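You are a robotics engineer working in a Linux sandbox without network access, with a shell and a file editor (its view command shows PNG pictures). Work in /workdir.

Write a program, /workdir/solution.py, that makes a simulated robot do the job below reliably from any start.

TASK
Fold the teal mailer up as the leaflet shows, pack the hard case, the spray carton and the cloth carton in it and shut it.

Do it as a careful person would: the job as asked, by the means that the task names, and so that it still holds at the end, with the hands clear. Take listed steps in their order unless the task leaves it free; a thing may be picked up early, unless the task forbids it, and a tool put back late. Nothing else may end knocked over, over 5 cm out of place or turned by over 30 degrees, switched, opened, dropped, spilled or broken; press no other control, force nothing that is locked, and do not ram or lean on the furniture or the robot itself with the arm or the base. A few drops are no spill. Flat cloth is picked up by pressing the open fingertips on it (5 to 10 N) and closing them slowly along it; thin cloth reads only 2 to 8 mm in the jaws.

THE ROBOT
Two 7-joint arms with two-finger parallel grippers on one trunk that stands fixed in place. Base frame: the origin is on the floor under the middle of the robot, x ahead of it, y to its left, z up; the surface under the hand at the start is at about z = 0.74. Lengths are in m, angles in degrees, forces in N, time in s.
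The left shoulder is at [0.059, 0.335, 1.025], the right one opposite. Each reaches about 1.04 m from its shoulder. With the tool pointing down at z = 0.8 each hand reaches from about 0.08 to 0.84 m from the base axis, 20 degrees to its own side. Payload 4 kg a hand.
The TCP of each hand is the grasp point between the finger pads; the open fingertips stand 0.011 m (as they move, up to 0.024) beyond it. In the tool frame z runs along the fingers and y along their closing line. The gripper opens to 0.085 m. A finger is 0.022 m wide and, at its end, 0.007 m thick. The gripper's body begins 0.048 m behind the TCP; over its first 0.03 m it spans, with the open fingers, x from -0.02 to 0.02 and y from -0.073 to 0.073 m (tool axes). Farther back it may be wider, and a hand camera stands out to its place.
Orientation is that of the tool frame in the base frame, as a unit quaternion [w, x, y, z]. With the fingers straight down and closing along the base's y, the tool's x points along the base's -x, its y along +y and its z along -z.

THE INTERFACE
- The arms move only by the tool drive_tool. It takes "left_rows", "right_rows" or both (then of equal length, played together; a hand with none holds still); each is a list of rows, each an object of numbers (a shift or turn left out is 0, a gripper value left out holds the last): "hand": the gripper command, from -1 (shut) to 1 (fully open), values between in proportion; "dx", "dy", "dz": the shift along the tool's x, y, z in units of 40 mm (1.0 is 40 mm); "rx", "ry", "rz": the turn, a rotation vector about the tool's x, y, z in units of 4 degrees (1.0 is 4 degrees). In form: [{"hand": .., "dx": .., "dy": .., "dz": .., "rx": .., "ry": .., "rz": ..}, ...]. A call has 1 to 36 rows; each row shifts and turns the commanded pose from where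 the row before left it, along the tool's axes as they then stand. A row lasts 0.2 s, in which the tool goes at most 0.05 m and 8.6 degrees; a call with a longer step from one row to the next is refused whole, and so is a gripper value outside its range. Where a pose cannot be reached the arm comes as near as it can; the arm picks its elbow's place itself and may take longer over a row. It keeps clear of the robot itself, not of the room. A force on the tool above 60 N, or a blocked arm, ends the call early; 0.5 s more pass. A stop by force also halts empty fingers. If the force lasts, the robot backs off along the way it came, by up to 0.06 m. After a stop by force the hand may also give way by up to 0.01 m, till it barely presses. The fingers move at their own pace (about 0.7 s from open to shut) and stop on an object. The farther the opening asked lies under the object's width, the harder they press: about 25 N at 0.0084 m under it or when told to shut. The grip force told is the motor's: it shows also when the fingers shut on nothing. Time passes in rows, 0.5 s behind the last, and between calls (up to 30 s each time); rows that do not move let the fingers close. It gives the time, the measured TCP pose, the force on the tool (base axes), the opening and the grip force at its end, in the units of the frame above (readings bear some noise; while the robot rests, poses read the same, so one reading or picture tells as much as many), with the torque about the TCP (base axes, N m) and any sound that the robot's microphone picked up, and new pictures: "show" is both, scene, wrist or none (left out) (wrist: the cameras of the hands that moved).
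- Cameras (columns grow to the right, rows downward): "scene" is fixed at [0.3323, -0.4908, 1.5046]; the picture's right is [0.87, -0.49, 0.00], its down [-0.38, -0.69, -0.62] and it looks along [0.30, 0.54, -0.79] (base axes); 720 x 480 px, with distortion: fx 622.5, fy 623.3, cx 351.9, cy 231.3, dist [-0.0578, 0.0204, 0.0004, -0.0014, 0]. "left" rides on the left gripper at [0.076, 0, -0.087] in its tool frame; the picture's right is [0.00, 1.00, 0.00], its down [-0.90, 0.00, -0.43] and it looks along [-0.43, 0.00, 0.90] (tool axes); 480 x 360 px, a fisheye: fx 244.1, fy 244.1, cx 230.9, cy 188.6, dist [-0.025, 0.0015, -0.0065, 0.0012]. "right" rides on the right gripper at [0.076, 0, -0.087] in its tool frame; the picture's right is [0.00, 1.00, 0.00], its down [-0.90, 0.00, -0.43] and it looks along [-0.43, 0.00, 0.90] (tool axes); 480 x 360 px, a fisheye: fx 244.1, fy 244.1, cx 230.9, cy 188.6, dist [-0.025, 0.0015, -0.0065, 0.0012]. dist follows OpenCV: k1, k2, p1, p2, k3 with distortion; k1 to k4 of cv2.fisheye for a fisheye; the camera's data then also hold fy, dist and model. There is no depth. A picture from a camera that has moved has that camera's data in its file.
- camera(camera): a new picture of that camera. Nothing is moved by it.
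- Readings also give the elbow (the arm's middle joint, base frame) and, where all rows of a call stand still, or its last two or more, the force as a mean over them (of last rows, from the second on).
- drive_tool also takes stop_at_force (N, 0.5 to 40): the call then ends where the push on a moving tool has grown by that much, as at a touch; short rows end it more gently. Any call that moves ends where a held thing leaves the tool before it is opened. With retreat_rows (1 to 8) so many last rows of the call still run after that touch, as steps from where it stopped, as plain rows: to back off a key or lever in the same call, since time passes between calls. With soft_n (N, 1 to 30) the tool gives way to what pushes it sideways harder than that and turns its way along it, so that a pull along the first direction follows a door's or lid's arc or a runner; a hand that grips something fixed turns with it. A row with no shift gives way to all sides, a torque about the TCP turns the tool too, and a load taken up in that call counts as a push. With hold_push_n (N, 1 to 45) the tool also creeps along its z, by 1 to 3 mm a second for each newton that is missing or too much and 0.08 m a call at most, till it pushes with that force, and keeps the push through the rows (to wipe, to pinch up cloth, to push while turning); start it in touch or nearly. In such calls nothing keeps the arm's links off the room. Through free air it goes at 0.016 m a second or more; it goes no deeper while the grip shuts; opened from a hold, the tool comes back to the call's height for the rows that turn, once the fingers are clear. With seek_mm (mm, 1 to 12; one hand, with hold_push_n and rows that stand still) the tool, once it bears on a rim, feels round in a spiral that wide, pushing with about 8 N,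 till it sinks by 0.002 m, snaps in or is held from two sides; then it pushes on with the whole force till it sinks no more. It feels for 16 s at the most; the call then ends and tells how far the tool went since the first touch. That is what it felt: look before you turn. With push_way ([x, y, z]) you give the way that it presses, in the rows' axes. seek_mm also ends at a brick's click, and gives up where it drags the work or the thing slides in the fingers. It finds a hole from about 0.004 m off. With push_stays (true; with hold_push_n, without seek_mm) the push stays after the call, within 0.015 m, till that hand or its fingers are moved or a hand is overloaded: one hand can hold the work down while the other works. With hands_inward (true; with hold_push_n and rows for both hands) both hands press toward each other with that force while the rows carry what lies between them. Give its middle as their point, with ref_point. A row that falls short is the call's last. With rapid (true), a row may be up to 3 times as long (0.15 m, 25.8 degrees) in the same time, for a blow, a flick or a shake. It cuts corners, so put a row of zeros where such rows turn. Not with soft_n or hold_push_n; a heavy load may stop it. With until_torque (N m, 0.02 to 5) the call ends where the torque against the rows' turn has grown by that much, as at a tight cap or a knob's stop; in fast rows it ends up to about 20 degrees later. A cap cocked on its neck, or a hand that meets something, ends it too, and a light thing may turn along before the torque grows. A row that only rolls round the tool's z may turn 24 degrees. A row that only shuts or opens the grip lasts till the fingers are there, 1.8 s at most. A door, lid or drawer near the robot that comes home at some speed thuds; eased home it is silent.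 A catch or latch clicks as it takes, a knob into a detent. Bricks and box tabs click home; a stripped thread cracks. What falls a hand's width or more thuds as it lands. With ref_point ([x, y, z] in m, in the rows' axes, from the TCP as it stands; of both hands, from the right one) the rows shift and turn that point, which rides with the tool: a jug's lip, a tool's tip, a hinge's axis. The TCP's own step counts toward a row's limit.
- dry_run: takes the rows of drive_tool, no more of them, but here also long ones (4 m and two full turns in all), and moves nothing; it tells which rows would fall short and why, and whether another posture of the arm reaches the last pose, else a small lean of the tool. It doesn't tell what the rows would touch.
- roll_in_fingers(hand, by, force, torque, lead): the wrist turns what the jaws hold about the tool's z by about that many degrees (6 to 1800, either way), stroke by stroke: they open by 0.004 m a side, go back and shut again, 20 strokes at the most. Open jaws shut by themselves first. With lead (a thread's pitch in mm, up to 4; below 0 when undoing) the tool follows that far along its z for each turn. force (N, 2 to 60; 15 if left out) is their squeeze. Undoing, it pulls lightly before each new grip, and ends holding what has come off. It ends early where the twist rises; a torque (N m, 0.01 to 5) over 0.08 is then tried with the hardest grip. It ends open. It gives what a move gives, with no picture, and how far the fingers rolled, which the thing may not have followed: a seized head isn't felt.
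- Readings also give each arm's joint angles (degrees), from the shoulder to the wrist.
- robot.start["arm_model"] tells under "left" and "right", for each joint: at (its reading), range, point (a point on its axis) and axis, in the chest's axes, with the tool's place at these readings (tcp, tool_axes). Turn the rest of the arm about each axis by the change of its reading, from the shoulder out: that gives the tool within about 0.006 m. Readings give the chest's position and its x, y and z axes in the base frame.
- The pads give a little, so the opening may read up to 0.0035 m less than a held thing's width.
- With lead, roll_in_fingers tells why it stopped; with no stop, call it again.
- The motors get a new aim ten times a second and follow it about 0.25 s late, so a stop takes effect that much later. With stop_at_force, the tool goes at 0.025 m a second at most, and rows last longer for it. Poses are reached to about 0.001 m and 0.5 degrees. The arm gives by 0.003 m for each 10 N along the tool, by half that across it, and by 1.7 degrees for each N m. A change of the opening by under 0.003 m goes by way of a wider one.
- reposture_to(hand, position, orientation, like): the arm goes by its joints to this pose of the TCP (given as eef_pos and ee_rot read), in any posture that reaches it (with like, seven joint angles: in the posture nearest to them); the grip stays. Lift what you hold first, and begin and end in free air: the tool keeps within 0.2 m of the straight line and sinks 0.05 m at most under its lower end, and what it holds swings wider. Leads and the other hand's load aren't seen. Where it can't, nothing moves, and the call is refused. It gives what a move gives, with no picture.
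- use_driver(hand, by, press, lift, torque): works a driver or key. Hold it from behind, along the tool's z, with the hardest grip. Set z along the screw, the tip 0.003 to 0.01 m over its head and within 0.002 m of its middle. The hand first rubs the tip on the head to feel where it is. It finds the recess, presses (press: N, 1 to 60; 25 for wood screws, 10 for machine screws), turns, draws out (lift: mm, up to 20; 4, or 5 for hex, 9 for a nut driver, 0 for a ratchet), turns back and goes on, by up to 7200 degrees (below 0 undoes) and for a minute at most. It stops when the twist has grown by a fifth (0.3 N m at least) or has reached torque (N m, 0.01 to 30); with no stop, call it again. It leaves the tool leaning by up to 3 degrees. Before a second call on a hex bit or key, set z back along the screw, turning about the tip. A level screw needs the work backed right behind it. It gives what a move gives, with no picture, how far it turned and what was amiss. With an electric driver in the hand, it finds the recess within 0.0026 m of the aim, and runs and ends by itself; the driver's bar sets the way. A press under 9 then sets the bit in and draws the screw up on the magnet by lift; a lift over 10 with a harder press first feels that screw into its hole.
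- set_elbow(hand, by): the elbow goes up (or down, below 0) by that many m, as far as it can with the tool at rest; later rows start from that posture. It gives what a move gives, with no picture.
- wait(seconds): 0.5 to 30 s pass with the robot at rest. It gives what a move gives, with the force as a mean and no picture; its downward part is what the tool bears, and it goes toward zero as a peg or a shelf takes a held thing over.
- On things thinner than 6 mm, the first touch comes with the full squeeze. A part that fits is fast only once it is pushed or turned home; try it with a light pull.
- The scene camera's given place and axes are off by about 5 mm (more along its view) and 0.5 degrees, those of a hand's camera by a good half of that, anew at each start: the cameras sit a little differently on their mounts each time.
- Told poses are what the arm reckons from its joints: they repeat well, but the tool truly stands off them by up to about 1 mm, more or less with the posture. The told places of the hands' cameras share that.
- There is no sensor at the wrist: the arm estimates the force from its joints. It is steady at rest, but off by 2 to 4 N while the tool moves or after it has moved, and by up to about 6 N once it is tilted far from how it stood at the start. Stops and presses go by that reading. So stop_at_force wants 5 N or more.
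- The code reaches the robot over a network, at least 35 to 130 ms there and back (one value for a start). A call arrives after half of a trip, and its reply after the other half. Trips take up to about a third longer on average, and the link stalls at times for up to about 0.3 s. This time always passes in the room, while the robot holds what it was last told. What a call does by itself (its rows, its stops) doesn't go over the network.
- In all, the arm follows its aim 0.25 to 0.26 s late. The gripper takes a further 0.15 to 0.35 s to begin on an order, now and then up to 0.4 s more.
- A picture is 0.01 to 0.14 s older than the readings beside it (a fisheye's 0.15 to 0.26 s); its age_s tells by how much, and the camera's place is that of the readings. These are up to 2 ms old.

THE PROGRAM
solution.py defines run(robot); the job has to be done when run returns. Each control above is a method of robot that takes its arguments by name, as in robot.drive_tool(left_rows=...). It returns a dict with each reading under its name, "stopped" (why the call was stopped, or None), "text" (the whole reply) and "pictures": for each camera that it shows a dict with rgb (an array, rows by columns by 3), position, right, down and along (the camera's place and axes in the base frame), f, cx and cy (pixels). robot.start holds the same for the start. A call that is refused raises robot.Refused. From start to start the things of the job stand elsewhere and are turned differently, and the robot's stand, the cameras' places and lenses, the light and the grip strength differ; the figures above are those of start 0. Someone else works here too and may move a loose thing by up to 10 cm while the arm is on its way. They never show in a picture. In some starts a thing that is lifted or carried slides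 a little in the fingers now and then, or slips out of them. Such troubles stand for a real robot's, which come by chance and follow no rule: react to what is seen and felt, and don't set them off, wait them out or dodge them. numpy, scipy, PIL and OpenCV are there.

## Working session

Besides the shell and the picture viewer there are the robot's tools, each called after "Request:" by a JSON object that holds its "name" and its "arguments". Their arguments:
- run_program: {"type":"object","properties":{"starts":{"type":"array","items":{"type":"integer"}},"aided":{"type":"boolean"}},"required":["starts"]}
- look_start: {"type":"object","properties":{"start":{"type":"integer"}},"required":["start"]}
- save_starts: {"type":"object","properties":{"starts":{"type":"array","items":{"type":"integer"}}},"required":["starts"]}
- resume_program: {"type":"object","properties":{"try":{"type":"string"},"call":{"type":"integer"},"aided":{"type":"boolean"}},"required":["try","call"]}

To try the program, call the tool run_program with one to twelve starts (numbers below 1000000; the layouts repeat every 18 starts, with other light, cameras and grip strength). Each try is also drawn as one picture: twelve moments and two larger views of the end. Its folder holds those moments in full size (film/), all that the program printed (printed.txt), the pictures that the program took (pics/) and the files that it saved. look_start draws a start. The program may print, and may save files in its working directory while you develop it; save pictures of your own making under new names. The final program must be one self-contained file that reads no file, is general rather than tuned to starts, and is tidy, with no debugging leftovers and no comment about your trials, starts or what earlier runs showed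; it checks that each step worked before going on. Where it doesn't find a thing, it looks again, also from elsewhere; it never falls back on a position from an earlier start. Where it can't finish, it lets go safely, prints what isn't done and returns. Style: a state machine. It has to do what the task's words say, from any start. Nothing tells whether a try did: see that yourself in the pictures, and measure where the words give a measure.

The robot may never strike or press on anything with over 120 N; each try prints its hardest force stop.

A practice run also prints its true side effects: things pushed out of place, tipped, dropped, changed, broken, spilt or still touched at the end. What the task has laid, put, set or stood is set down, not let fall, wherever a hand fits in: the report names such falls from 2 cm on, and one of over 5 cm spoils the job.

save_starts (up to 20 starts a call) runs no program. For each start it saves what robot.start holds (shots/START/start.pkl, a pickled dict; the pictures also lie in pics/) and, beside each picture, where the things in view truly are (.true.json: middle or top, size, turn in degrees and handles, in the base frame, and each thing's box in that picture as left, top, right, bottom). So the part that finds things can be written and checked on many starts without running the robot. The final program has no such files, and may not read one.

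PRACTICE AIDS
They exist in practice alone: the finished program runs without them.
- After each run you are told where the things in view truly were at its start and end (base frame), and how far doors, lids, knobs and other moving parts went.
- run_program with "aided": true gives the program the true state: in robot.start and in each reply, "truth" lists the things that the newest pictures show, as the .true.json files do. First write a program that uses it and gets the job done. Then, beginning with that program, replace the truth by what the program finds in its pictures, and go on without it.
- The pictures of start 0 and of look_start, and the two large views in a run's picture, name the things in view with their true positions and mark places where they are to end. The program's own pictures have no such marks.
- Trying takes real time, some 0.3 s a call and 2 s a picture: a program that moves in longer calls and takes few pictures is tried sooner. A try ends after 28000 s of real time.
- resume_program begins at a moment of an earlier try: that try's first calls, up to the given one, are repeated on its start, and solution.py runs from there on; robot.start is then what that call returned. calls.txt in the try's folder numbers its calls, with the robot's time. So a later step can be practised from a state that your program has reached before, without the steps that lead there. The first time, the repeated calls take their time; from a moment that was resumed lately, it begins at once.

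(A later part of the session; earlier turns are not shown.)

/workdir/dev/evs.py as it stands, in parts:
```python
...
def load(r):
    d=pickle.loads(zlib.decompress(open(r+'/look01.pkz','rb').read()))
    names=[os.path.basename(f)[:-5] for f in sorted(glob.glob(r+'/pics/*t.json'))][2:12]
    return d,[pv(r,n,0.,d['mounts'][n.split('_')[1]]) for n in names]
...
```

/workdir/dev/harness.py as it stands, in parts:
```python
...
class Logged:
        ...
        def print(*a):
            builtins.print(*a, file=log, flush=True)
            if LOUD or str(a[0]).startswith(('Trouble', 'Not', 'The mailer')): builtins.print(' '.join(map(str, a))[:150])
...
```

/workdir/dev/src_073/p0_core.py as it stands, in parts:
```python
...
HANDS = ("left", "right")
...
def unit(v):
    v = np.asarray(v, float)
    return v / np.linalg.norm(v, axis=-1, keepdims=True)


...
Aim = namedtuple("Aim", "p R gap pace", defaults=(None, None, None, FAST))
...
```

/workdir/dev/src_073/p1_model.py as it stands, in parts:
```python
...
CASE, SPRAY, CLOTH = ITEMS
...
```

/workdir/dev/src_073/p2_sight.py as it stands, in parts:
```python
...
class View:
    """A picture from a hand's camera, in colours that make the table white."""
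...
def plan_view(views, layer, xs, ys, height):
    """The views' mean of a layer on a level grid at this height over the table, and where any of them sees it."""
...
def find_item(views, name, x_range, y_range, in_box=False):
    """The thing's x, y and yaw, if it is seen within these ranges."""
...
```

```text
truly, at the start (base frame, m): teal mailer middle [0.518, 0.019, 0.741], turned -92.0 degrees; hard case middle [0.465, 0.401, 0.757], turned -91.0 degrees; teal mailer inside top [0.522, 0.019, 0.743], turned -92.0 degrees; spray carton middle [0.447, -0.331, 0.751], turned -74.0 degrees; cloth carton middle [0.811, -0.143, 0.749], turned 75.0 degrees; teal mailer left front ear middle [0.436, 0.148, 0.741], turned to -0.0 degrees (shut 90.0, open 0.0); teal mailer right front ear middle [0.427, -0.102, 0.741], turned to -0.0 degrees (shut 90.0, open 0.0); teal mailer left wall top middle [0.525, 0.189, 0.741], turned to 0.0 degrees (shut 90.0, open 0.0); teal mailer right inner wall middle [0.51, -0.185, 0.741], turned to 0.0 degrees (shut 90.0, open 0.0); teal mailer left inner wall middle [0.526, 0.223, 0.741], turned to 0.0 degrees (shut 90.0, open 0.0); teal mailer left outer wall middle [0.523, 0.154, 0.741], turned to -0.0 degrees (shut 90.0, open 0.0); teal mailer right wall top middle [0.511, -0.15, 0.741], turned to 0.0 degrees (shut 90.0, open 0.0); teal mailer right outer wall middle [0.513, -0.115, 0.741], turned to -0.0 degrees (shut 90.0, open 0.0); teal mailer front wall middle [0.43, 0.023, 0.741], turned to 0.0 degrees (shut 90.0, open 0.0); teal mailer left back ear middle [0.61, 0.141, 0.741], turned to 0.0 degrees (shut 90.0, open 0.0); teal mailer right back ear middle [0.6, -0.109, 0.741], turned to 0.0 degrees (shut 90.0, open 0.0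)
truly, at the end (base frame, m): teal mailer right wall top middle [0.476, -0.117, 0.805], turned to 88.1 degrees (shut 90.0, open 0.0); teal mailer left wall top middle [0.483, 0.083, 0.805], turned to 90.1 degrees (shut 90.0, open 0.0); teal mailer right outer wall middle [0.476, -0.12, 0.773], turned to 89.6 degrees (shut 90.0, open 0.0); teal mailer right lid wing middle [0.477, -0.106, 0.779], turned to 96.9 degrees (shut 90.0, open 0.0); teal mailer left outer wall middle [0.483, 0.087, 0.773], turned to 89.6 degrees (shut 90.0, open 0.0); teal mailer left lid wing middle [0.483, 0.072, 0.779], turned to 97.8 degrees (shut 90.0, open 0.0); teal mailer right inner wall middle [0.476, -0.113, 0.774], turned to 91.2 degrees (shut 90.0, open 0.0); teal mailer left inner wall middle [0.483, 0.08, 0.774], turned to 89.3 degrees (shut 90.0, open 0.0); teal mailer lid middle [0.479, -0.017, 0.802], turned to 91.2 degrees (shut 90.0, open 0.0); teal mailer front wall middle [0.422, -0.015, 0.773], turned to 89.1 degrees (shut 90.0, open 0.0); teal mailer tuck flap middle [0.425, -0.015, 0.772], turned to 88.4 degrees (shut 90.0, open 0.0); teal mailer back wall middle [0.535, -0.019, 0.773], turned to 91.2 degrees (shut 90.0, open 0.0); hand nut middle [0.623, -0.49, 0.878], turned -90.0 degrees; clamp flange middle [0.623, -0.49, 0.859], turned -90.0 degrees; new wheel middle [0.623, -0.49, 0.84], turned -90.0 degrees; worn wheel middle [0.678, -0.345, 0.754], turned -50.0 degrees
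truly, parts that move: teal mailer left front ear turns from 90 (shut) to 0 (open) degrees: -0 at the start, -0 to 150.8 on the way, 89.5 at the end; teal mailer right front ear turns from 90 (shut) to 0 (open) degrees: -0 at the start, -1 to 152.7 on the way, 89.5 at the end; teal mailer left wall top turns from 90 (shut) to 0 (open) degrees: 0 at the start, -0.6 to 99.1 on the way, 90.1 at the end; teal mailer right inner wall turns from 90 (shut) to 0 (open) degrees: 0 at the start, 0 to 108.6 on the way, 91.2 at the end; teal mailer left inner wall turns from 90 (shut) to 0 (open) degrees: 0 at the start, 0 to 100.1 on the way, 89.3 at the end; teal mailer left outer wall turns from 90 (shut) to 0 (open) degrees: -0 at the start, -1.6 to 90.4 on the way, 89.6 at the end; teal mailer right wall top turns from 90 (shut) to 0 (open) degrees: 0 at the start, 0 to 98.4 on the way, 88.1 at the end; teal mailer right outer wall turns from 90 (shut) to 0 (open) degrees: -0 at the start, -0 to 90.4 on the way, 89.6 at the end
Trouble while packing the cloth carton: the hard case cannot be set aside
Trouble while packing the cloth carton: the hard case cannot be set aside
Trouble while packing the cloth carton: the hard case cannot be set aside
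Trouble while packing the cloth carton: the hard case cannot be set aside
The mailer is folded, packed and shut.

start 10024: the program ran to its end; ended at 948 s after 333 calls; force stops 0; side effects: none; picture: runs/074_start10024/film.png
truly, at the start (base frame, m): teal mailer middle [0.515, 0.161, 0.741], turned 143.0 degrees; hard case middle [0.468, 0.368, 0.757], turned 6.0 degrees; teal mailer inside top [0.513, 0.158, 0.743], turned 143.0 degrees; spray carton middle [0.383, -0.205, 0.751], turned -109.0 degrees; cloth carton middle [0.503, -0.199, 0.749], turned -42.0 degrees; teal mailer left lid wing middle [0.504, -0.048, 0.741], turned to 0.0 degrees (shut 90.0, open 0.0); worn wheel middle [0.578, -0.345, 0.754], turned -50.0 degrees; teal mailer right front ear middle [0.467, 0.305, 0.741], turned to -0.0 degrees (shut 90.0, open 0.0); teal mailer right outer wall middle [0.407, 0.241, 0.741], turned to -0.0 degrees (shut 90.0, open 0.0); teal mailer front wall middle [0.568, 0.231, 0.741], turned to 0.0 degrees (shut 90.0, open 0.0); teal mailer right wall top middle [0.379, 0.262, 0.741], turned to 0.0 degrees (shut 90.0, open 0.0); hand nut middle [0.523, -0.49, 0.878], turned -90.0 degrees; teal mailer left back ear middle [0.564, 0.017, 0.741], turned to 0.0 degrees (shut 90.0, open 0.0); teal mailer tuck flap middle [0.362, -0.046, 0.741], turned to -0.0 degrees (shut 90.0, open 0.0); clamp flange middle [0.523, -0.49, 0.859], turned -90.0 degrees; teal mailer right inner wall middle [0.351, 0.283, 0.741], turned to 0.0 degrees (shut 90.0, open 0.0)
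truly, at the end (base frame, m): teal mailer right wall top middle [0.456, -0.119, 0.805], turned to 89.3 degrees (shut 90.0, open 0.0); teal mailer left wall top middle [0.463, 0.081, 0.804], turned to 91.5 degrees (shut 90.0, open 0.0); teal mailer right outer wall middle [0.456, -0.122, 0.773], turned to 89.6 degrees (shut 90.0, open 0.0); teal mailer right lid wing middle [0.457, -0.108, 0.779], turned to 95.9 degrees (shut 90.0, open 0.0); teal mailer right inner wall middle [0.456, -0.115, 0.774], turned to 90.1 degrees (shut 90.0, open 0.0); teal mailer left outer wall middle [0.464, 0.085, 0.773], turned to 89.6 degrees (shut 90.0, open 0.0); teal mailer left lid wing middle [0.464, 0.07, 0.779], turned to 98.0 degrees (shut 90.0, open 0.0); teal mailer left inner wall middle [0.463, 0.077, 0.773], turned to 87.9 degrees (shut 90.0, open 0.0); teal mailer lid middle [0.46, -0.019, 0.802], turned to 91.2 degrees (shut 90.0, open 0.0); teal mailer front wall middle [0.403, -0.017, 0.773], turned to 89.2 degrees (shut 90.0, open 0.0); teal mailer tuck flap middle [0.406, -0.017, 0.772], turned to 88.4 degrees (shut 90.0, open 0.0); hand nut middle [0.523, -0.49, 0.878], turned -90.0 degrees; clamp flange middle [0.523, -0.49, 0.859], turned -90.0 degrees; teal mailer back wall middle [0.516, -0.021, 0.773], turned to 91.2 degrees (shut 90.0, open 0.0); worn wheel middle [0.578, -0.345, 0.754], turned -50.0 degrees; new wheel middle [0.523, -0.49, 0.84], turned -90.0 degrees
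truly, parts that move: teal mailer left lid wing turns from 90 (shut) to 0 (open) degrees: 0 at the start, 0 to 164.9 on the way, 98 at the end; teal mailer right front ear turns from 90 (shut) to 0 (open) degrees: -0 at the start, -0.7 to 153.3 on the way, 89.5 at the end; teal mailer right outer wall turns from 90 (shut) to 0 (open) degrees: -0 at the start, -0 to 90.4 on the way, 89.6 at the end; teal mailer front wall turns from 90 (shut) to 0 (open) degrees: 0 at the start, -3.4 to 89.6 on the way, 89.2 at the end; teal mailer right wall top turns from 90 (shut) to 0 (open) degrees: 0 at the start, 0 to 99.1 on the way, 89.3 at the end; teal mailer left back ear turns from 90 (shut) to 0 (open) degrees: 0 at the start, -77.8 to 156 on the way, 89.5 at the end; teal mailer tuck flap turns from 90 (shut) to 0 (open) degrees: -0 at the start, -0 to 115.7 on the way, 88.4 at the end; teal mailer right inner wall turns from 90 (shut) to 0 (open) degrees: 0 at the start, 0 to 100 on the way, 90.1 at the end
The mailer is folded, packed and shut.

start 11015: the program ran to its end; ended at 944 s after 323 calls; force stops 0; side effects: none; picture: runs/074_start11015/film.png
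truly, at the start (base frame, m): teal mailer middle [0.615, 0.119, 0.741], turned 72.0 degrees; hard case middle [0.48, 0.388, 0.757], turned 149.0 degrees; teal mailer inside top [0.611, 0.12, 0.743], turned 72.0 degrees; spray carton middle [0.44, -0.133, 0.751], turned 76.0 degrees; cloth carton middle [0.475, -0.269, 0.749], turned 27.0 degrees; teal mailer right lid wing middle [0.484, 0.282, 0.741], turned to 0.0 degrees (shut 90.0, open 0.0); teal mailer lid middle [0.449, 0.172, 0.741], turned to -0.0 degrees (shut 90.0, open 0.0); teal mailer right back ear middle [0.571, 0.265, 0.741], turned to 0.0 degrees (shut 90.0, open 0.0); teal mailer back wall middle [0.531, 0.146, 0.741], turned to -0.0 degrees (shut 90.0, open 0.0); teal mailer left inner wall middle [0.553, -0.075, 0.741], turned to 0.0 degrees (shut 90.0, open 0.0); teal mailer tuck flap middle [0.37, 0.197, 0.741], turned to -0.0 degrees (shut 90.0, open 0.0); teal mailer left wall top middle [0.564, -0.043, 0.741], turned to 0.0 degrees (shut 90.0, open 0.0); teal mailer left back ear middle [0.495, 0.027, 0.741], turned to 0.0 degrees (shut 90.0, open 0.0); teal mailer left outer wall middle [0.574, -0.009, 0.741], turned to -0.0 degrees (shut 90.0, open 0.0); teal mailer right outer wall middle [0.656, 0.248, 0.741], turned to -0.0 degrees (shut 90.0, open 0.0); teal mailer left lid wing middle [0.414, 0.063, 0.741], turned to 0.0 degrees (shut 90.0, open 0.0)
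truly, at the end (base frame, m): teal mailer right wall top middle [0.449, -0.104, 0.805], turned to 86.6 degrees (shut 90.0, open 0.0); teal mailer left wall top middle [0.465, 0.096, 0.805], turned to 90.1 degrees (shut 90.0, open 0.0); teal mailer right outer wall middle [0.449, -0.107, 0.773], turned to 89.6 degrees (shut 90.0, open 0.0); teal mailer right lid wing middle [0.451, -0.093, 0.779], turned to 96.2 degrees (shut 90.0, open 0.0); teal mailer right inner wall middle [0.449, -0.1, 0.774], turned to 92.7 degrees (shut 90.0, open 0.0); teal mailer left outer wall middle [0.465, 0.099, 0.773], turned to 89.6 degrees (shut 90.0, open 0.0); teal mailer left lid wing middle [0.465, 0.085, 0.779], turned to 97.5 degrees (shut 90.0, open 0.0); teal mailer left inner wall middle [0.464, 0.092, 0.774], turned to 89.3 degrees (shut 90.0, open 0.0); teal mailer lid middle [0.457, -0.004, 0.802], turned to 91.2 degrees (shut 90.0, open 0.0); hand nut middle [0.573, -0.44, 0.878], turned -90.0 degrees; teal mailer front wall middle [0.4, 0.001, 0.773], turned to 89.1 degrees (shut 90.0, open 0.0); clamp flange middle [0.573, -0.44, 0.859], turned -90.0 degrees; teal mailer back wall middle [0.513, -0.008, 0.773], turned to 91.2 degrees (shut 90.0, open 0.0); new wheel middle [0.573, -0.44, 0.84], turned -90.0 degrees; polishing wheel middle [0.573, -0.44, 0.812], turned -90.0 degrees; worn wheel middle [0.628, -0.295, 0.754], turned -50.0 degrees
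truly, parts that move: teal mailer right lid wing turns from 90 (shut) to 0 (open) degrees: 0 at the start, 0 to 162.5 on the way, 96.2 at the end; teal mailer lid turns from 90 (shut) to 0 (open) degrees: -0 at the start, -57.9 to 91.2 on the way, 91.2 at the end; teal mailer right back ear turns from 90 (shut) to 0 (open) degrees: 0 at the start, -77.3 to 158.3 on the way, 89.5 at the end; teal mailer back wall turns from 90 (shut) to 0 (open) degrees: -0 at the start, -0.3 to 161.9 on the way, 91.2 at the end; teal mailer left inner wall turns from 90 (shut) to 0 (open) degrees: 0 at the start, 0 to 100.4 on the way, 89.3 at the end; teal mailer tuck flap turns from 90 (shut) to 0 (open) degrees: -0 at the start, -0 to 115.8 on the way, 88.4 at the end; teal mailer left wall top turns from 90 (shut) to 0 (open) degrees: 0 at the start, -0.6 to 98.8 on the way, 90.1 at the end; teal mailer left back ear turns from 90 (shut) to 0 (open) degrees: 0 at the start, -77.3 to 157.2 on the way, 90.1 at the end
Trouble while laying the blank straight: the spray carton is not in the fingers
The mailer is folded, packed and shut.

start 12006: the program ran to its end; ended at 922 s after 320 calls; force stops 0; side effects: none; picture: runs/074_start12006/film.png
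truly, at the start (base frame, m): teal mailer middle [0.573, 0.109, 0.741], turned 72.0 degrees; hard case middle [0.595, 0.382, 0.757], turned -149.0 degrees; teal mailer inside top [0.569, 0.11, 0.743], turned 72.0 degrees; spray carton middle [0.339, -0.098, 0.751], turned 63.0 degrees; cloth carton middle [0.479, -0.204, 0.749], turned -47.0 degrees; teal mailer right back ear middle [0.53, 0.255, 0.741], turned to 0.0 degrees (shut 90.0, open 0.0); teal mailer right lid wing middle [0.443, 0.273, 0.741], turned to 0.0 degrees (shut 90.0, open 0.0); teal mailer back wall middle [0.489, 0.137, 0.741], turned to -0.0 degrees (shut 90.0, open 0.0); teal mailer lid middle [0.407, 0.164, 0.741], turned to -0.0 degrees (shut 90.0, open 0.0); teal mailer right outer wall middle [0.615, 0.237, 0.741], turned to -0.0 degrees (shut 90.0, open 0.0); teal mailer right wall top middle [0.626, 0.27, 0.741], turned to 0.0 degrees (shut 90.0, open 0.0); teal mailer right inner wall middle [0.637, 0.303, 0.741], turned to 0.0 degrees (shut 90.0, open 0.0); teal mailer tuck flap middle [0.329, 0.19, 0.741], turned to -0.0 degrees (shut 90.0, open 0.0); teal mailer left inner wall middle [0.509, -0.085, 0.741], turned to 0.0 degrees (shut 90.0, open 0.0); teal mailer left wall top middle [0.52, -0.052, 0.741], turned to 0.0 degrees (shut 90.0, open 0.0); teal mailer left outer wall middle [0.531, -0.019, 0.741], turned to -0.0 degrees (shut 90.0, open 0.0)
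truly, at the end (base frame, m): teal mailer right wall top middle [0.455, -0.118, 0.805], turned to 90.0 degrees (shut 90.0, open 0.0); teal mailer left wall top middle [0.46, 0.082, 0.805], turned to 89.6 degrees (shut 90.0, open 0.0); teal mailer right outer wall middle [0.455, -0.121, 0.773], turned to 89.6 degrees (shut 90.0, open 0.0); teal mailer right lid wing middle [0.456, -0.108, 0.779], turned to 94.3 degrees (shut 90.0, open 0.0); teal mailer left outer wall middle [0.46, 0.086, 0.773], turned to 89.6 degrees (shut 90.0, open 0.0); teal mailer left lid wing middle [0.46, 0.072, 0.779], turned to 95.6 degrees (shut 90.0, open 0.0); teal mailer right inner wall middle [0.455, -0.114, 0.774], turned to 89.4 degrees (shut 90.0, open 0.0); teal mailer left inner wall middle [0.459, 0.078, 0.774], turned to 89.8 degrees (shut 90.0, open 0.0); teal mailer lid middle [0.458, -0.018, 0.802], turned to 91.2 degrees (shut 90.0, open 0.0); teal mailer front wall middle [0.4, -0.017, 0.773], turned to 89.1 degrees (shut 90.0, open 0.0); teal mailer tuck flap middle [0.403, -0.017, 0.772], turned to 88.4 degrees (shut 90.0, open 0.0); hand nut middle [0.523, -0.49, 0.878], turned -90.0 degrees; clamp flange middle [0.523, -0.49, 0.859], turned -90.0 degrees; teal mailer back wall middle [0.513, -0.019, 0.773], turned to 91.2 degrees (shut 90.0, open 0.0); worn wheel middle [0.578, -0.345, 0.754], turned -50.0 degrees; new wheel middle [0.523, -0.49, 0.84], turned -90.0 degrees
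truly, parts that move: teal mailer right back ear turns from 90 (shut) to 0 (open) degrees: 0 at the start, -77.8 to 153.1 on the way, 89.5 at the end; teal mailer right lid wing turns from 90 (shut) to 0 (open) degrees: 0 at the start, 0 to 159.4 on the way, 94.3 at the end; teal mailer back wall turns from 90 (shut) to 0 (open) degrees: -0 at the start, -0.4 to 162.1 on the way, 91.2 at the end; teal mailer lid turns from 90 (shut) to 0 (open) degrees: -0 at the start, -61 to 91.3 on the way, 91.2 at the end; teal mailer right outer wall turns from 90 (shut) to 0 (open) degrees: -0 at the start, -0 to 90.4 on the way, 89.6 at the end; teal mailer right wall top turns from 90 (shut) to 0 (open) degrees: 0 at the start, 0 to 99 on the way, 90 at the end; teal mailer right inner wall turns from 90 (shut) to 0 (open) degrees: 0 at the start, 0 to 99.1 on the way, 89.4 at the end; teal mailer tuck flap turns from 90 (shut) to 0 (open) degrees: -0 at the start, -0 to 122.8 on the way, 88.4 at the end
The mailer is folded, packed and shut.
```

View /workdir/runs/074_start9015/film.png

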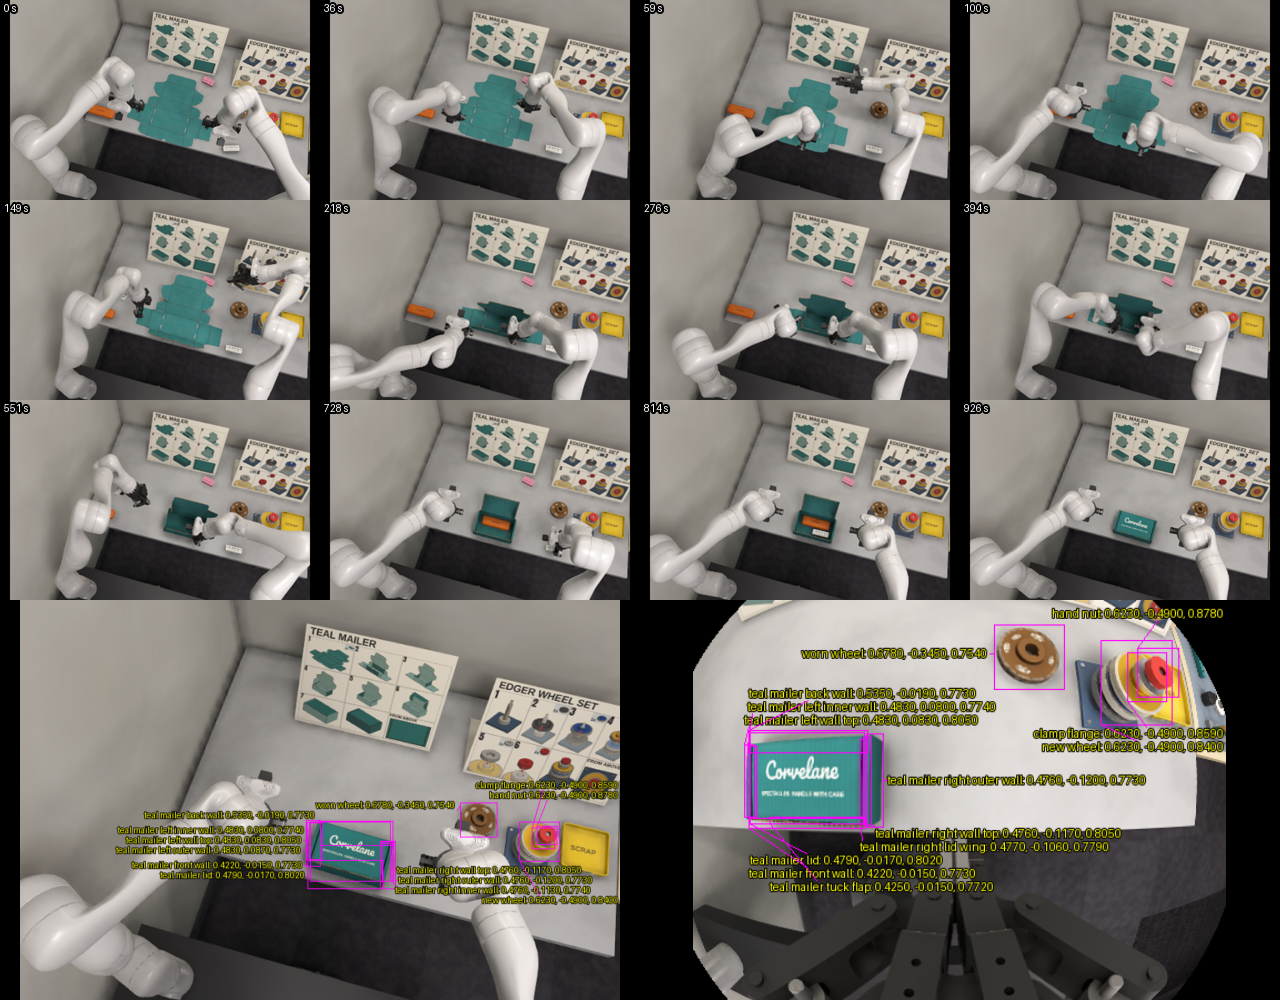

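```bash
cd /workdir; ls runs/074_start9015 runs/074_start9015/pics | tail -60 | tr '\n' ' '; tail -62 runs/074_start9015/calls.txt | cut -c1-130
```

```text
312_right.json 312_right.png 315_left.json 315_left.png 315_right.json 315_right.png 316_left.json 316_left.png 316_right.json 316_right.png 318_left.json 318_left.png 318_right.json 318_right.png 319_left.json 319_left.png 319_right.json 319_right.png 322_left.json 322_left.png 322_right.json 322_right.png 323_left.json 323_left.png 323_right.json 323_right.png 328_left.json 328_left.png 328_right.json 328_right.png 329_left.json 329_left.png 329_right.json 329_right.png 332_left.json 332_left.png 332_right.json 332_right.png 333_left.json 333_left.png 333_right.json 333_right.png 338_right.json 338_right.png 346_left.json 346_left.png 346_right.json 346_right.png 347_left.json 347_left.png 347_right.json 347_right.png 366_left.json 366_left.png 366_right.json 366_right.png 367_left.json 367_left.png 367_right.json 367_right.png 253 756.5 s drive_tool
254 759.7 s drive_tool
255 762.8 s drive_tool
256 764.5 s drive_tool
257 766.7 s drive_tool
258 769.5 s drive_tool
259 772.0 s drive_tool
260 776.3 s drive_tool
261 779.5 s drive_tool
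262 782.6 s drive_tool
263 784.3 s drive_tool
264 786.4 s drive_tool
265 789.2 s drive_tool
266 790.9 s drive_tool
267 795.2 s drive_tool
268 798.3 s drive_tool
269 801.5 s drive_tool
270 803.1 s drive_tool
271 805.2 s drive_tool
272 807.2 s drive_tool
273 809.7 s drive_tool
274 814.1 s drive_tool
275 814.9 s drive_tool
276 821.9 s reposture_to
277 824.9 s drive_tool
278 828.2 s drive_tool
279 829.8 s drive_tool
280 832.0 s drive_tool
281 834.9 s drive_tool
282 836.8 s drive_tool
283 841.5 s drive_tool
284 845.5 s reposture_to
285 847.1 s drive_tool
286 848.6 s drive_tool
287 849.6 s drive_tool
288 851.2 s drive_tool
289 853.0 s drive_tool
290 854.8 s drive_tool
291 860.5 s drive_tool
292 863.9 s drive_tool
293 866.3 s drive_tool
294 868.5 s drive_tool
295 871.0 s drive_tool
296 873.5 s drive_tool
297 875.4 s drive_tool
298 878.2 s drive_tool
299 880.3 s drive_tool
300 882.3 s drive_tool
301 889.6 s drive_tool
302 893.6 s drive_tool
303 895.6 s drive_tool
304 896.9 s drive_tool
305 898.1 s drive_tool
306 900.7 s drive_tool
307 901.9 s drive_tool
308 905.7 s drive_tool
309 910.3 s wait
310 913.3 s drive_tool
311 914.7 s drive_tool
312 920.3 s wait
313 923.7 s drive_tool
314 925.9 s drive_tool
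```

```bash
cd /workdir && ls runs/074_start9015/pics | grep png | tr '\n' ' ' | cut -c1-2500; echo; cat runs/074_start9015/pics/346_left.json; echo; cat dev/evc.py; cat dev/lk.py; cat dev/ed.py
```

```text
000_left.png 000_right.png 000_scene.png 001_left.png 001_right.png 002_left.png 002_right.png 004_left.png 004_right.png 005_left.png 005_right.png 006_left.png 006_right.png 012_right.png 026_left.png 026_right.png 029_left.png 029_right.png 030_left.png 030_right.png 052_left.png 052_right.png 053_left.png 053_right.png 075_left.png 075_right.png 077_left.png 077_right.png 096_left.png 096_right.png 098_left.png 098_right.png 107_left.png 125_left.png 134_right.png 151_right.png 162_right.png 181_right.png 189_left.png 200_left.png 218_left.png 226_left.png 236_right.png 244_right.png 256_left.png 256_right.png 257_left.png 257_right.png 263_left.png 267_right.png 274_left.png 274_right.png 275_left.png 275_right.png 284_left.png 284_right.png 285_left.png 285_right.png 289_right.png 294_left.png 300_left.png 300_right.png 301_left.png 301_right.png 303_left.png 303_right.png 304_left.png 304_right.png 307_left.png 307_right.png 309_left.png 309_right.png 311_left.png 311_right.png 312_left.png 312_right.png 315_left.png 315_right.png 316_left.png 316_right.png 318_left.png 318_right.png 319_left.png 319_right.png 322_left.png 322_right.png 323_left.png 323_right.png 328_left.png 328_right.png 329_left.png 329_right.png 332_left.png 332_right.png 333_left.png 333_right.png 338_right.png 346_left.png 346_right.png 347_left.png 347_right.png 366_left.png 366_right.png 367_left.png 367_right.png 

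{"position": [0.3021, 0.1239, 1.1222], "right": [-0.0025, -1.0, 0.0051], "down": [-0.9997, 0.0025, 0.0264], "along": [-0.0264, -0.005, -0.9997], "f": 244.1, "cx": 230.9, "cy": 188.6, "fy": 244.1, "dist": [-0.025, 0.0015, -0.0065, 0.0012], "model": "fisheye", "age_s": 0.205}
"""scores of close looks, in-box looks (present / absent), old vs new positions"""
from lk import *
import importlib.util,collections
src=''.join(open(f).read() for f in sorted(glob.glob('/workdir/dev/src_064/p[012]*.py'))); O={}; exec(src,O)
R=collections.defaultdict(list)
for f in [f for a in sys.argv[1:] for f in sorted(glob.glob(a+'/look*.pkz'))]:
    d=pickle.loads(zlib.decompress(open(f,'rb').read()))
    if 'item' not in d: continue
    d=load(f); n=d['item']; V=d['views']; X,Y=d['prior']['x'],d['prior']['y']; box=not d['close']
    a=Arms(type('r',(),{'start':d['reply']})); W=[O['View'](v.hand,v.lens,a.aim,v.mount) for v in V]
    if box: arg=((X-45,X+46),(Y-78,Y+79),True)
    else: m=a.aim[V[0].hand]; x,y,_=m.p+45*m.R[:,0]; arg=((x-120,x+120),(y-120,y+120))
    p=find_item(V,n,*arg); s=find_item.score; q=O['find_item'](W,n,*arg); R[n,box].append((round(s,2),f[9:-4].replace('start','').replace('look','')))
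    if p is None or q is None or np.abs(wrap(p-q,180)).max()>2.1: print(f,n,box,p,q)
    if box and n==CASE and not R.get((f[:16],SPRAY)):
        for m in (SPRAY,CLOTH): find_item(V,m,*arg); R[m,'absent'].append((-round(find_item.score,2),''))
    if n==SPRAY and d['prior']['lid']: R[f[:16],SPRAY]=1
for k,v in R.items():
    if k[0] in ITEMS: print(k,len(v),sorted(v)[:3])
"""helpers for the lookNN.pkz dumps; main: lk.py files... -> /tmp/m.png (green truth, red fit)"""
import sys,pickle,zlib,glob; sys.path[:0]=['/workdir','/workdir/dev']
from solution import *
class RB: pass
def load(f):
    d=pickle.loads(zlib.decompress(open(f,'rb').read())); rb=RB(); rb.start=r=d['reply']; a=Arms(rb)
    d['views']=[View(h,r['pictures'][h],a.aim,d['mounts'][h]) for h in HANDS if h in r['pictures']]
    T=d['truth']; t=dict(d['prior']); t.update({n:v['now'] for n,v in T.items() if 'now' in v and n in PANELS}); m=T.get('teal mailer')
    if m: t.update(x=1000*m['centre'][0],y=1000*m['centre'][1],yaw=t['yaw']+wrap(m['yaw']-t['yaw'],180))
    if 'ranges' in d: d.update(sought={n:(r[0],r[-1]+5) for n,r in d['ranges']},lost=False)
    d['t']=t; return d
def draw(v,shapes,z=2,edges=None):
    P=[v.pixels(v.rim(panel_places(s))) for s in shapes]; c=P[0].mean(0); x0,y0=np.clip(c-[160,120],0,[160,120]).astype(int)
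    im=cv2.resize(np.ascontiguousarray(v.lens['rgb'][y0:y0+240,x0:x0+320]),None,fx=z,fy=z,interpolation=cv2.INTER_CUBIC)
    im=(255*(im/255.)**.7).astype(np.uint8); Z=lambda p:np.round(((p-[x0,y0]+.5)*z-.5)*8).astype(np.int32)
    for p,col in zip(P,((255,255,0),(255,0,0))):
        for q in Z(p): cv2.circle(im,tuple(q.tolist()),4,col,-1,cv2.LINE_AA,3)
    if edges:
        pl=panel_places(edges); i,n,f=v.edges(pl,3); p=v.pixels(v.rim(pl)[i])
        for a,b in zip(p,f): cv2.circle(im,tuple(Z(a).tolist()),14,(255,255,255) if np.linalg.norm(a-b)<1.2 else (255,0,255),1,cv2.LINE_AA,3)
    return im
def sheet(ims,cols=2):
    ims=ims+[0*ims[0]]*(-len(ims)%cols); cv2.imwrite('/tmp/m.png',np.vstack([np.hstack(ims[i:i+cols]) for i in range(0,len(ims),cols)])[...,::-1])
if __name__=='__main__':
    ims=[]
    for f in sys.argv[1:]:
        d=load(f); s,q=find_shape(d['views'],d['prior'],d['sought'],d['lost'])
        ims+=[draw(v,[d['t'],s],edges=s) for v in d['views']]
    sheet(ims)
def sub(f,*pairs):
    s=open(f).read()
    if isinstance(pairs[0],str): pairs=zip(pairs[::2],pairs[1::2])
    for a,b in pairs:
        assert a in s,a; s=s.replace(a,b)
    open(f,'w').write(s)
def cut(f,a,b,new):
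    s=open(f).read(); i=s.index(a); j=s.index(b,i) if b else len(s); open(f,'w').write(s[:i]+new+s[j:])
P0,P1,P2,P3,P4=['/workdir/src/'+n for n in('p0_core.py','p1_model.py','p2_sight.py','p3_moves.py','p4_states.py')]
```

```bash
cd /workdir && python3 build.py out=/tmp/devsol.py && cat > dev/pv.py <<'E'
"""views from a run's pics/ (no mounts)"""
import sys,json,glob,os; sys.path[:0]=['/tmp']
from devsol import *
CAM=np.array([[0,1,0],[-.9,0,-.43],[-.43,0,.9]]); CAM=unit(CAM)
def views(run,*ns):
    out=[]
    for n in ns:
        P={};A={}
        for h in HANDS:
            f='%s/pics/%03d_%s'%(run,n,h)
            if not os.path.exists(f+'.png'): continue
            p=json.load(open(f+'.json')); p['rgb']=cv2.imread(f+'.png')[...,::-1]; P[h]=p
            R=np.array([p[k] for k in('right','down','along')]).T@CAM; A[h]=Aim(1000*np.array(p['position'])-R@[76,0,-87],R,0.)
        out+=[View(h,P[h],A,np.zeros(6)) for h in P]
    return out
def pairs(run):
    N=sorted(int(os.path.basename(f)[:3]) for f in glob.glob(run+'/pics/*_left.png') if os.path.exists(f.replace('left','right')))
    return [(a,b) for a,b in zip(N,N[1:]) if b-a<=2]
E
cat > /tmp/t.py <<'E'
import sys; sys.path[:0]=['/workdir/dev']
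from pv import *
r='runs/074_start9015'
for ns in [(300,301),(303,304),(307,309),(311,312),(315,316),(322,323),(328,329),(332,333),(346,347)]:
    V=views(r,*ns); p=find_item(V,CLOTH,(400,850),(-460,480)); print(ns,p,round(find_item.score,2))
V=views(r,300,301,347)
cv2.imwrite('/tmp/m.png',np.vstack([np.hstack([v.lens['rgb'] for v in V[i::2]]) for i in (0,1)]+[np.hstack([np.dstack([255*v.tint[CLOTH]*v.clear]*3).astype(np.uint8) for v in V[1::2]])])[...,::-1])
E
OMP_NUM_THREADS=1 python3 /tmp/t.py
```

```text
(300, 301) [457. -45.  68.] 0.35
(303, 304) [ 810. -141.   77.] 0.43
(307, 309) [ 811. -142.   75.] 0.33
(311, 312) [ 809. -141.   76.] 0.44
(315, 316) [462. -61.  72.] 0.31
(322, 323) [458. -46.  71.] 0.33
(328, 329) [ 810. -142.   77.] 0.45
(332, 333) [ 811. -142.   75.] 0.3
(346, 347) [457.  27.  89.] 0.57
```

View /tmp/m.png

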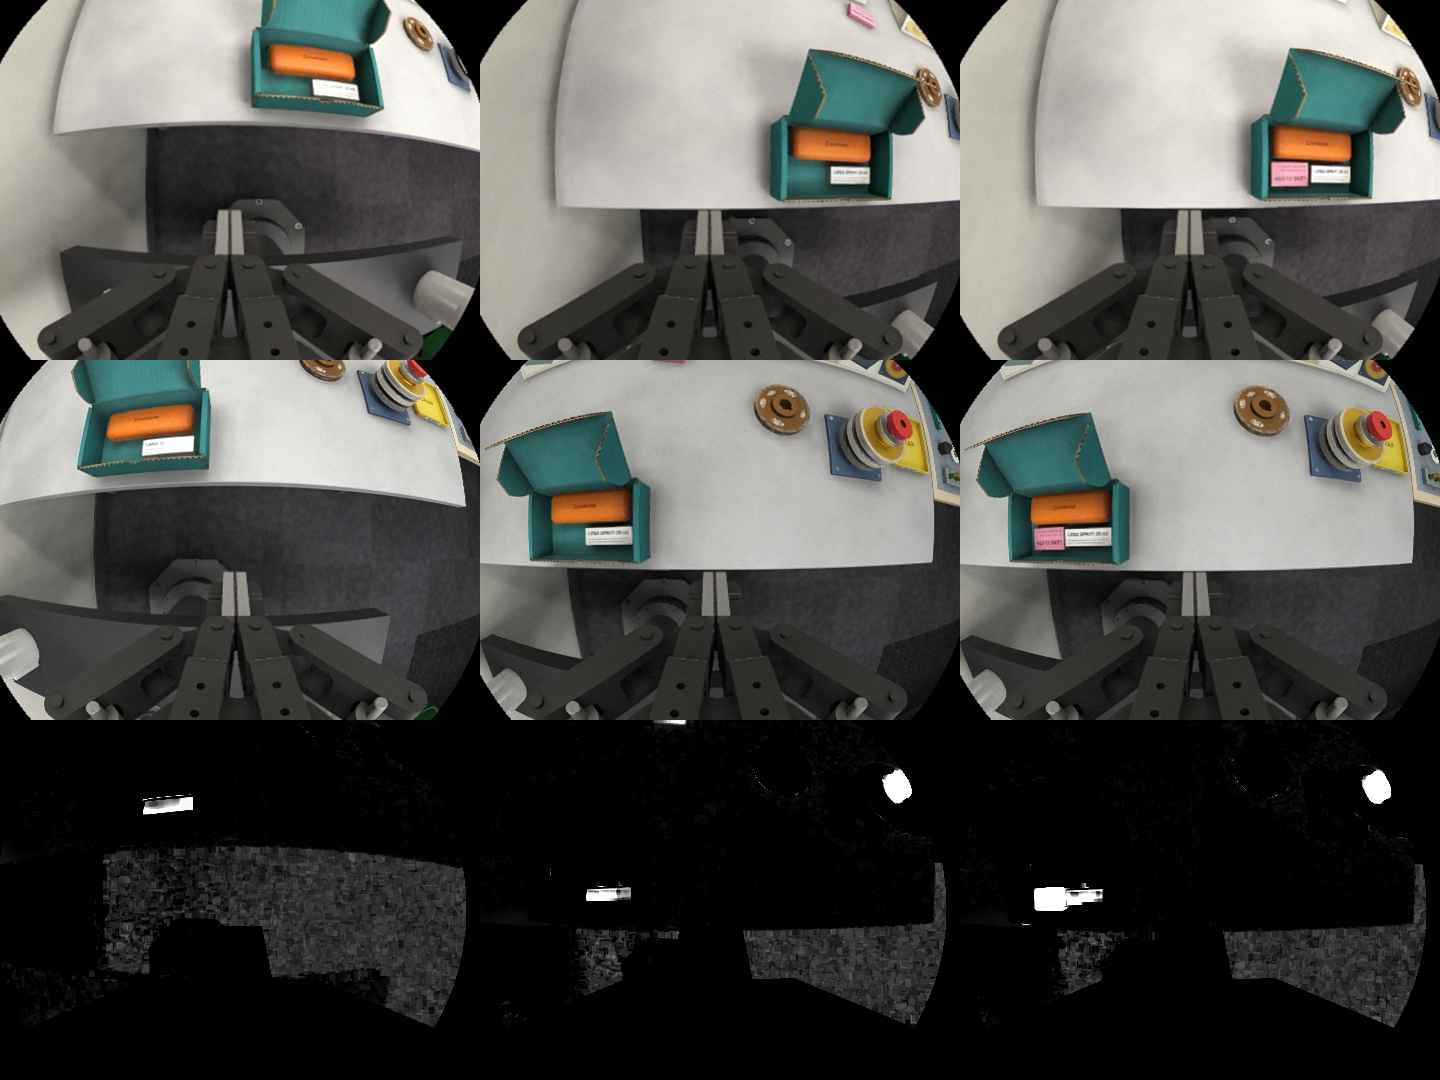

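```bash
cd /workdir; cat > /tmp/t.py <<'E'
import sys; sys.path[:0]=['/workdir/dev']
from pv import *
r='runs/074_start9015'
xs=np.arange(740,880.);ys=np.arange(-215,-65.)
rows=[]
for ns in [(1,2),(303,304),(307,309),(332,333)]:
    V=views(r,*ns); print(ns,find_item(V,CLOTH,(400,850),(-460,480)),find_item.score)
    ims=[]
    for W in [[v] for v in V]:
        ims.append(np.dstack([plan_view(W,lambda v:np.float32(v.lens['rgb'][...,c]),xs,ys,18)[0] for c in (2,1,0)]))
    t,s=plan_view(V,lambda v:v.tint[CLOTH],xs,ys,18); ims.append(np.dstack([255*t,255*t,255*np.maximum(t,~s*.4)]))
    rows.append(np.hstack([i[::-1,::-1] for i in ims]))
cv2.imwrite('/tmp/m.png',np.vstack(rows))
E
OMP_NUM_THREADS=1 python3 /tmp/t.py
```

```text
(1, 2) [ 810. -141.   75.] 0.4485848844051361
(303, 304) [ 810. -141.   77.] 0.42674770951271057
(307, 309) [ 811. -142.   75.] 0.33311572670936584
(332, 333) [ 811. -142.   75.] 0.30334755778312683[ WARN:0@2.227] global loadsave.cpp:1063 imwrite_ Unsupported depth image for selected encoder is fallbacked to CV_8U.
```

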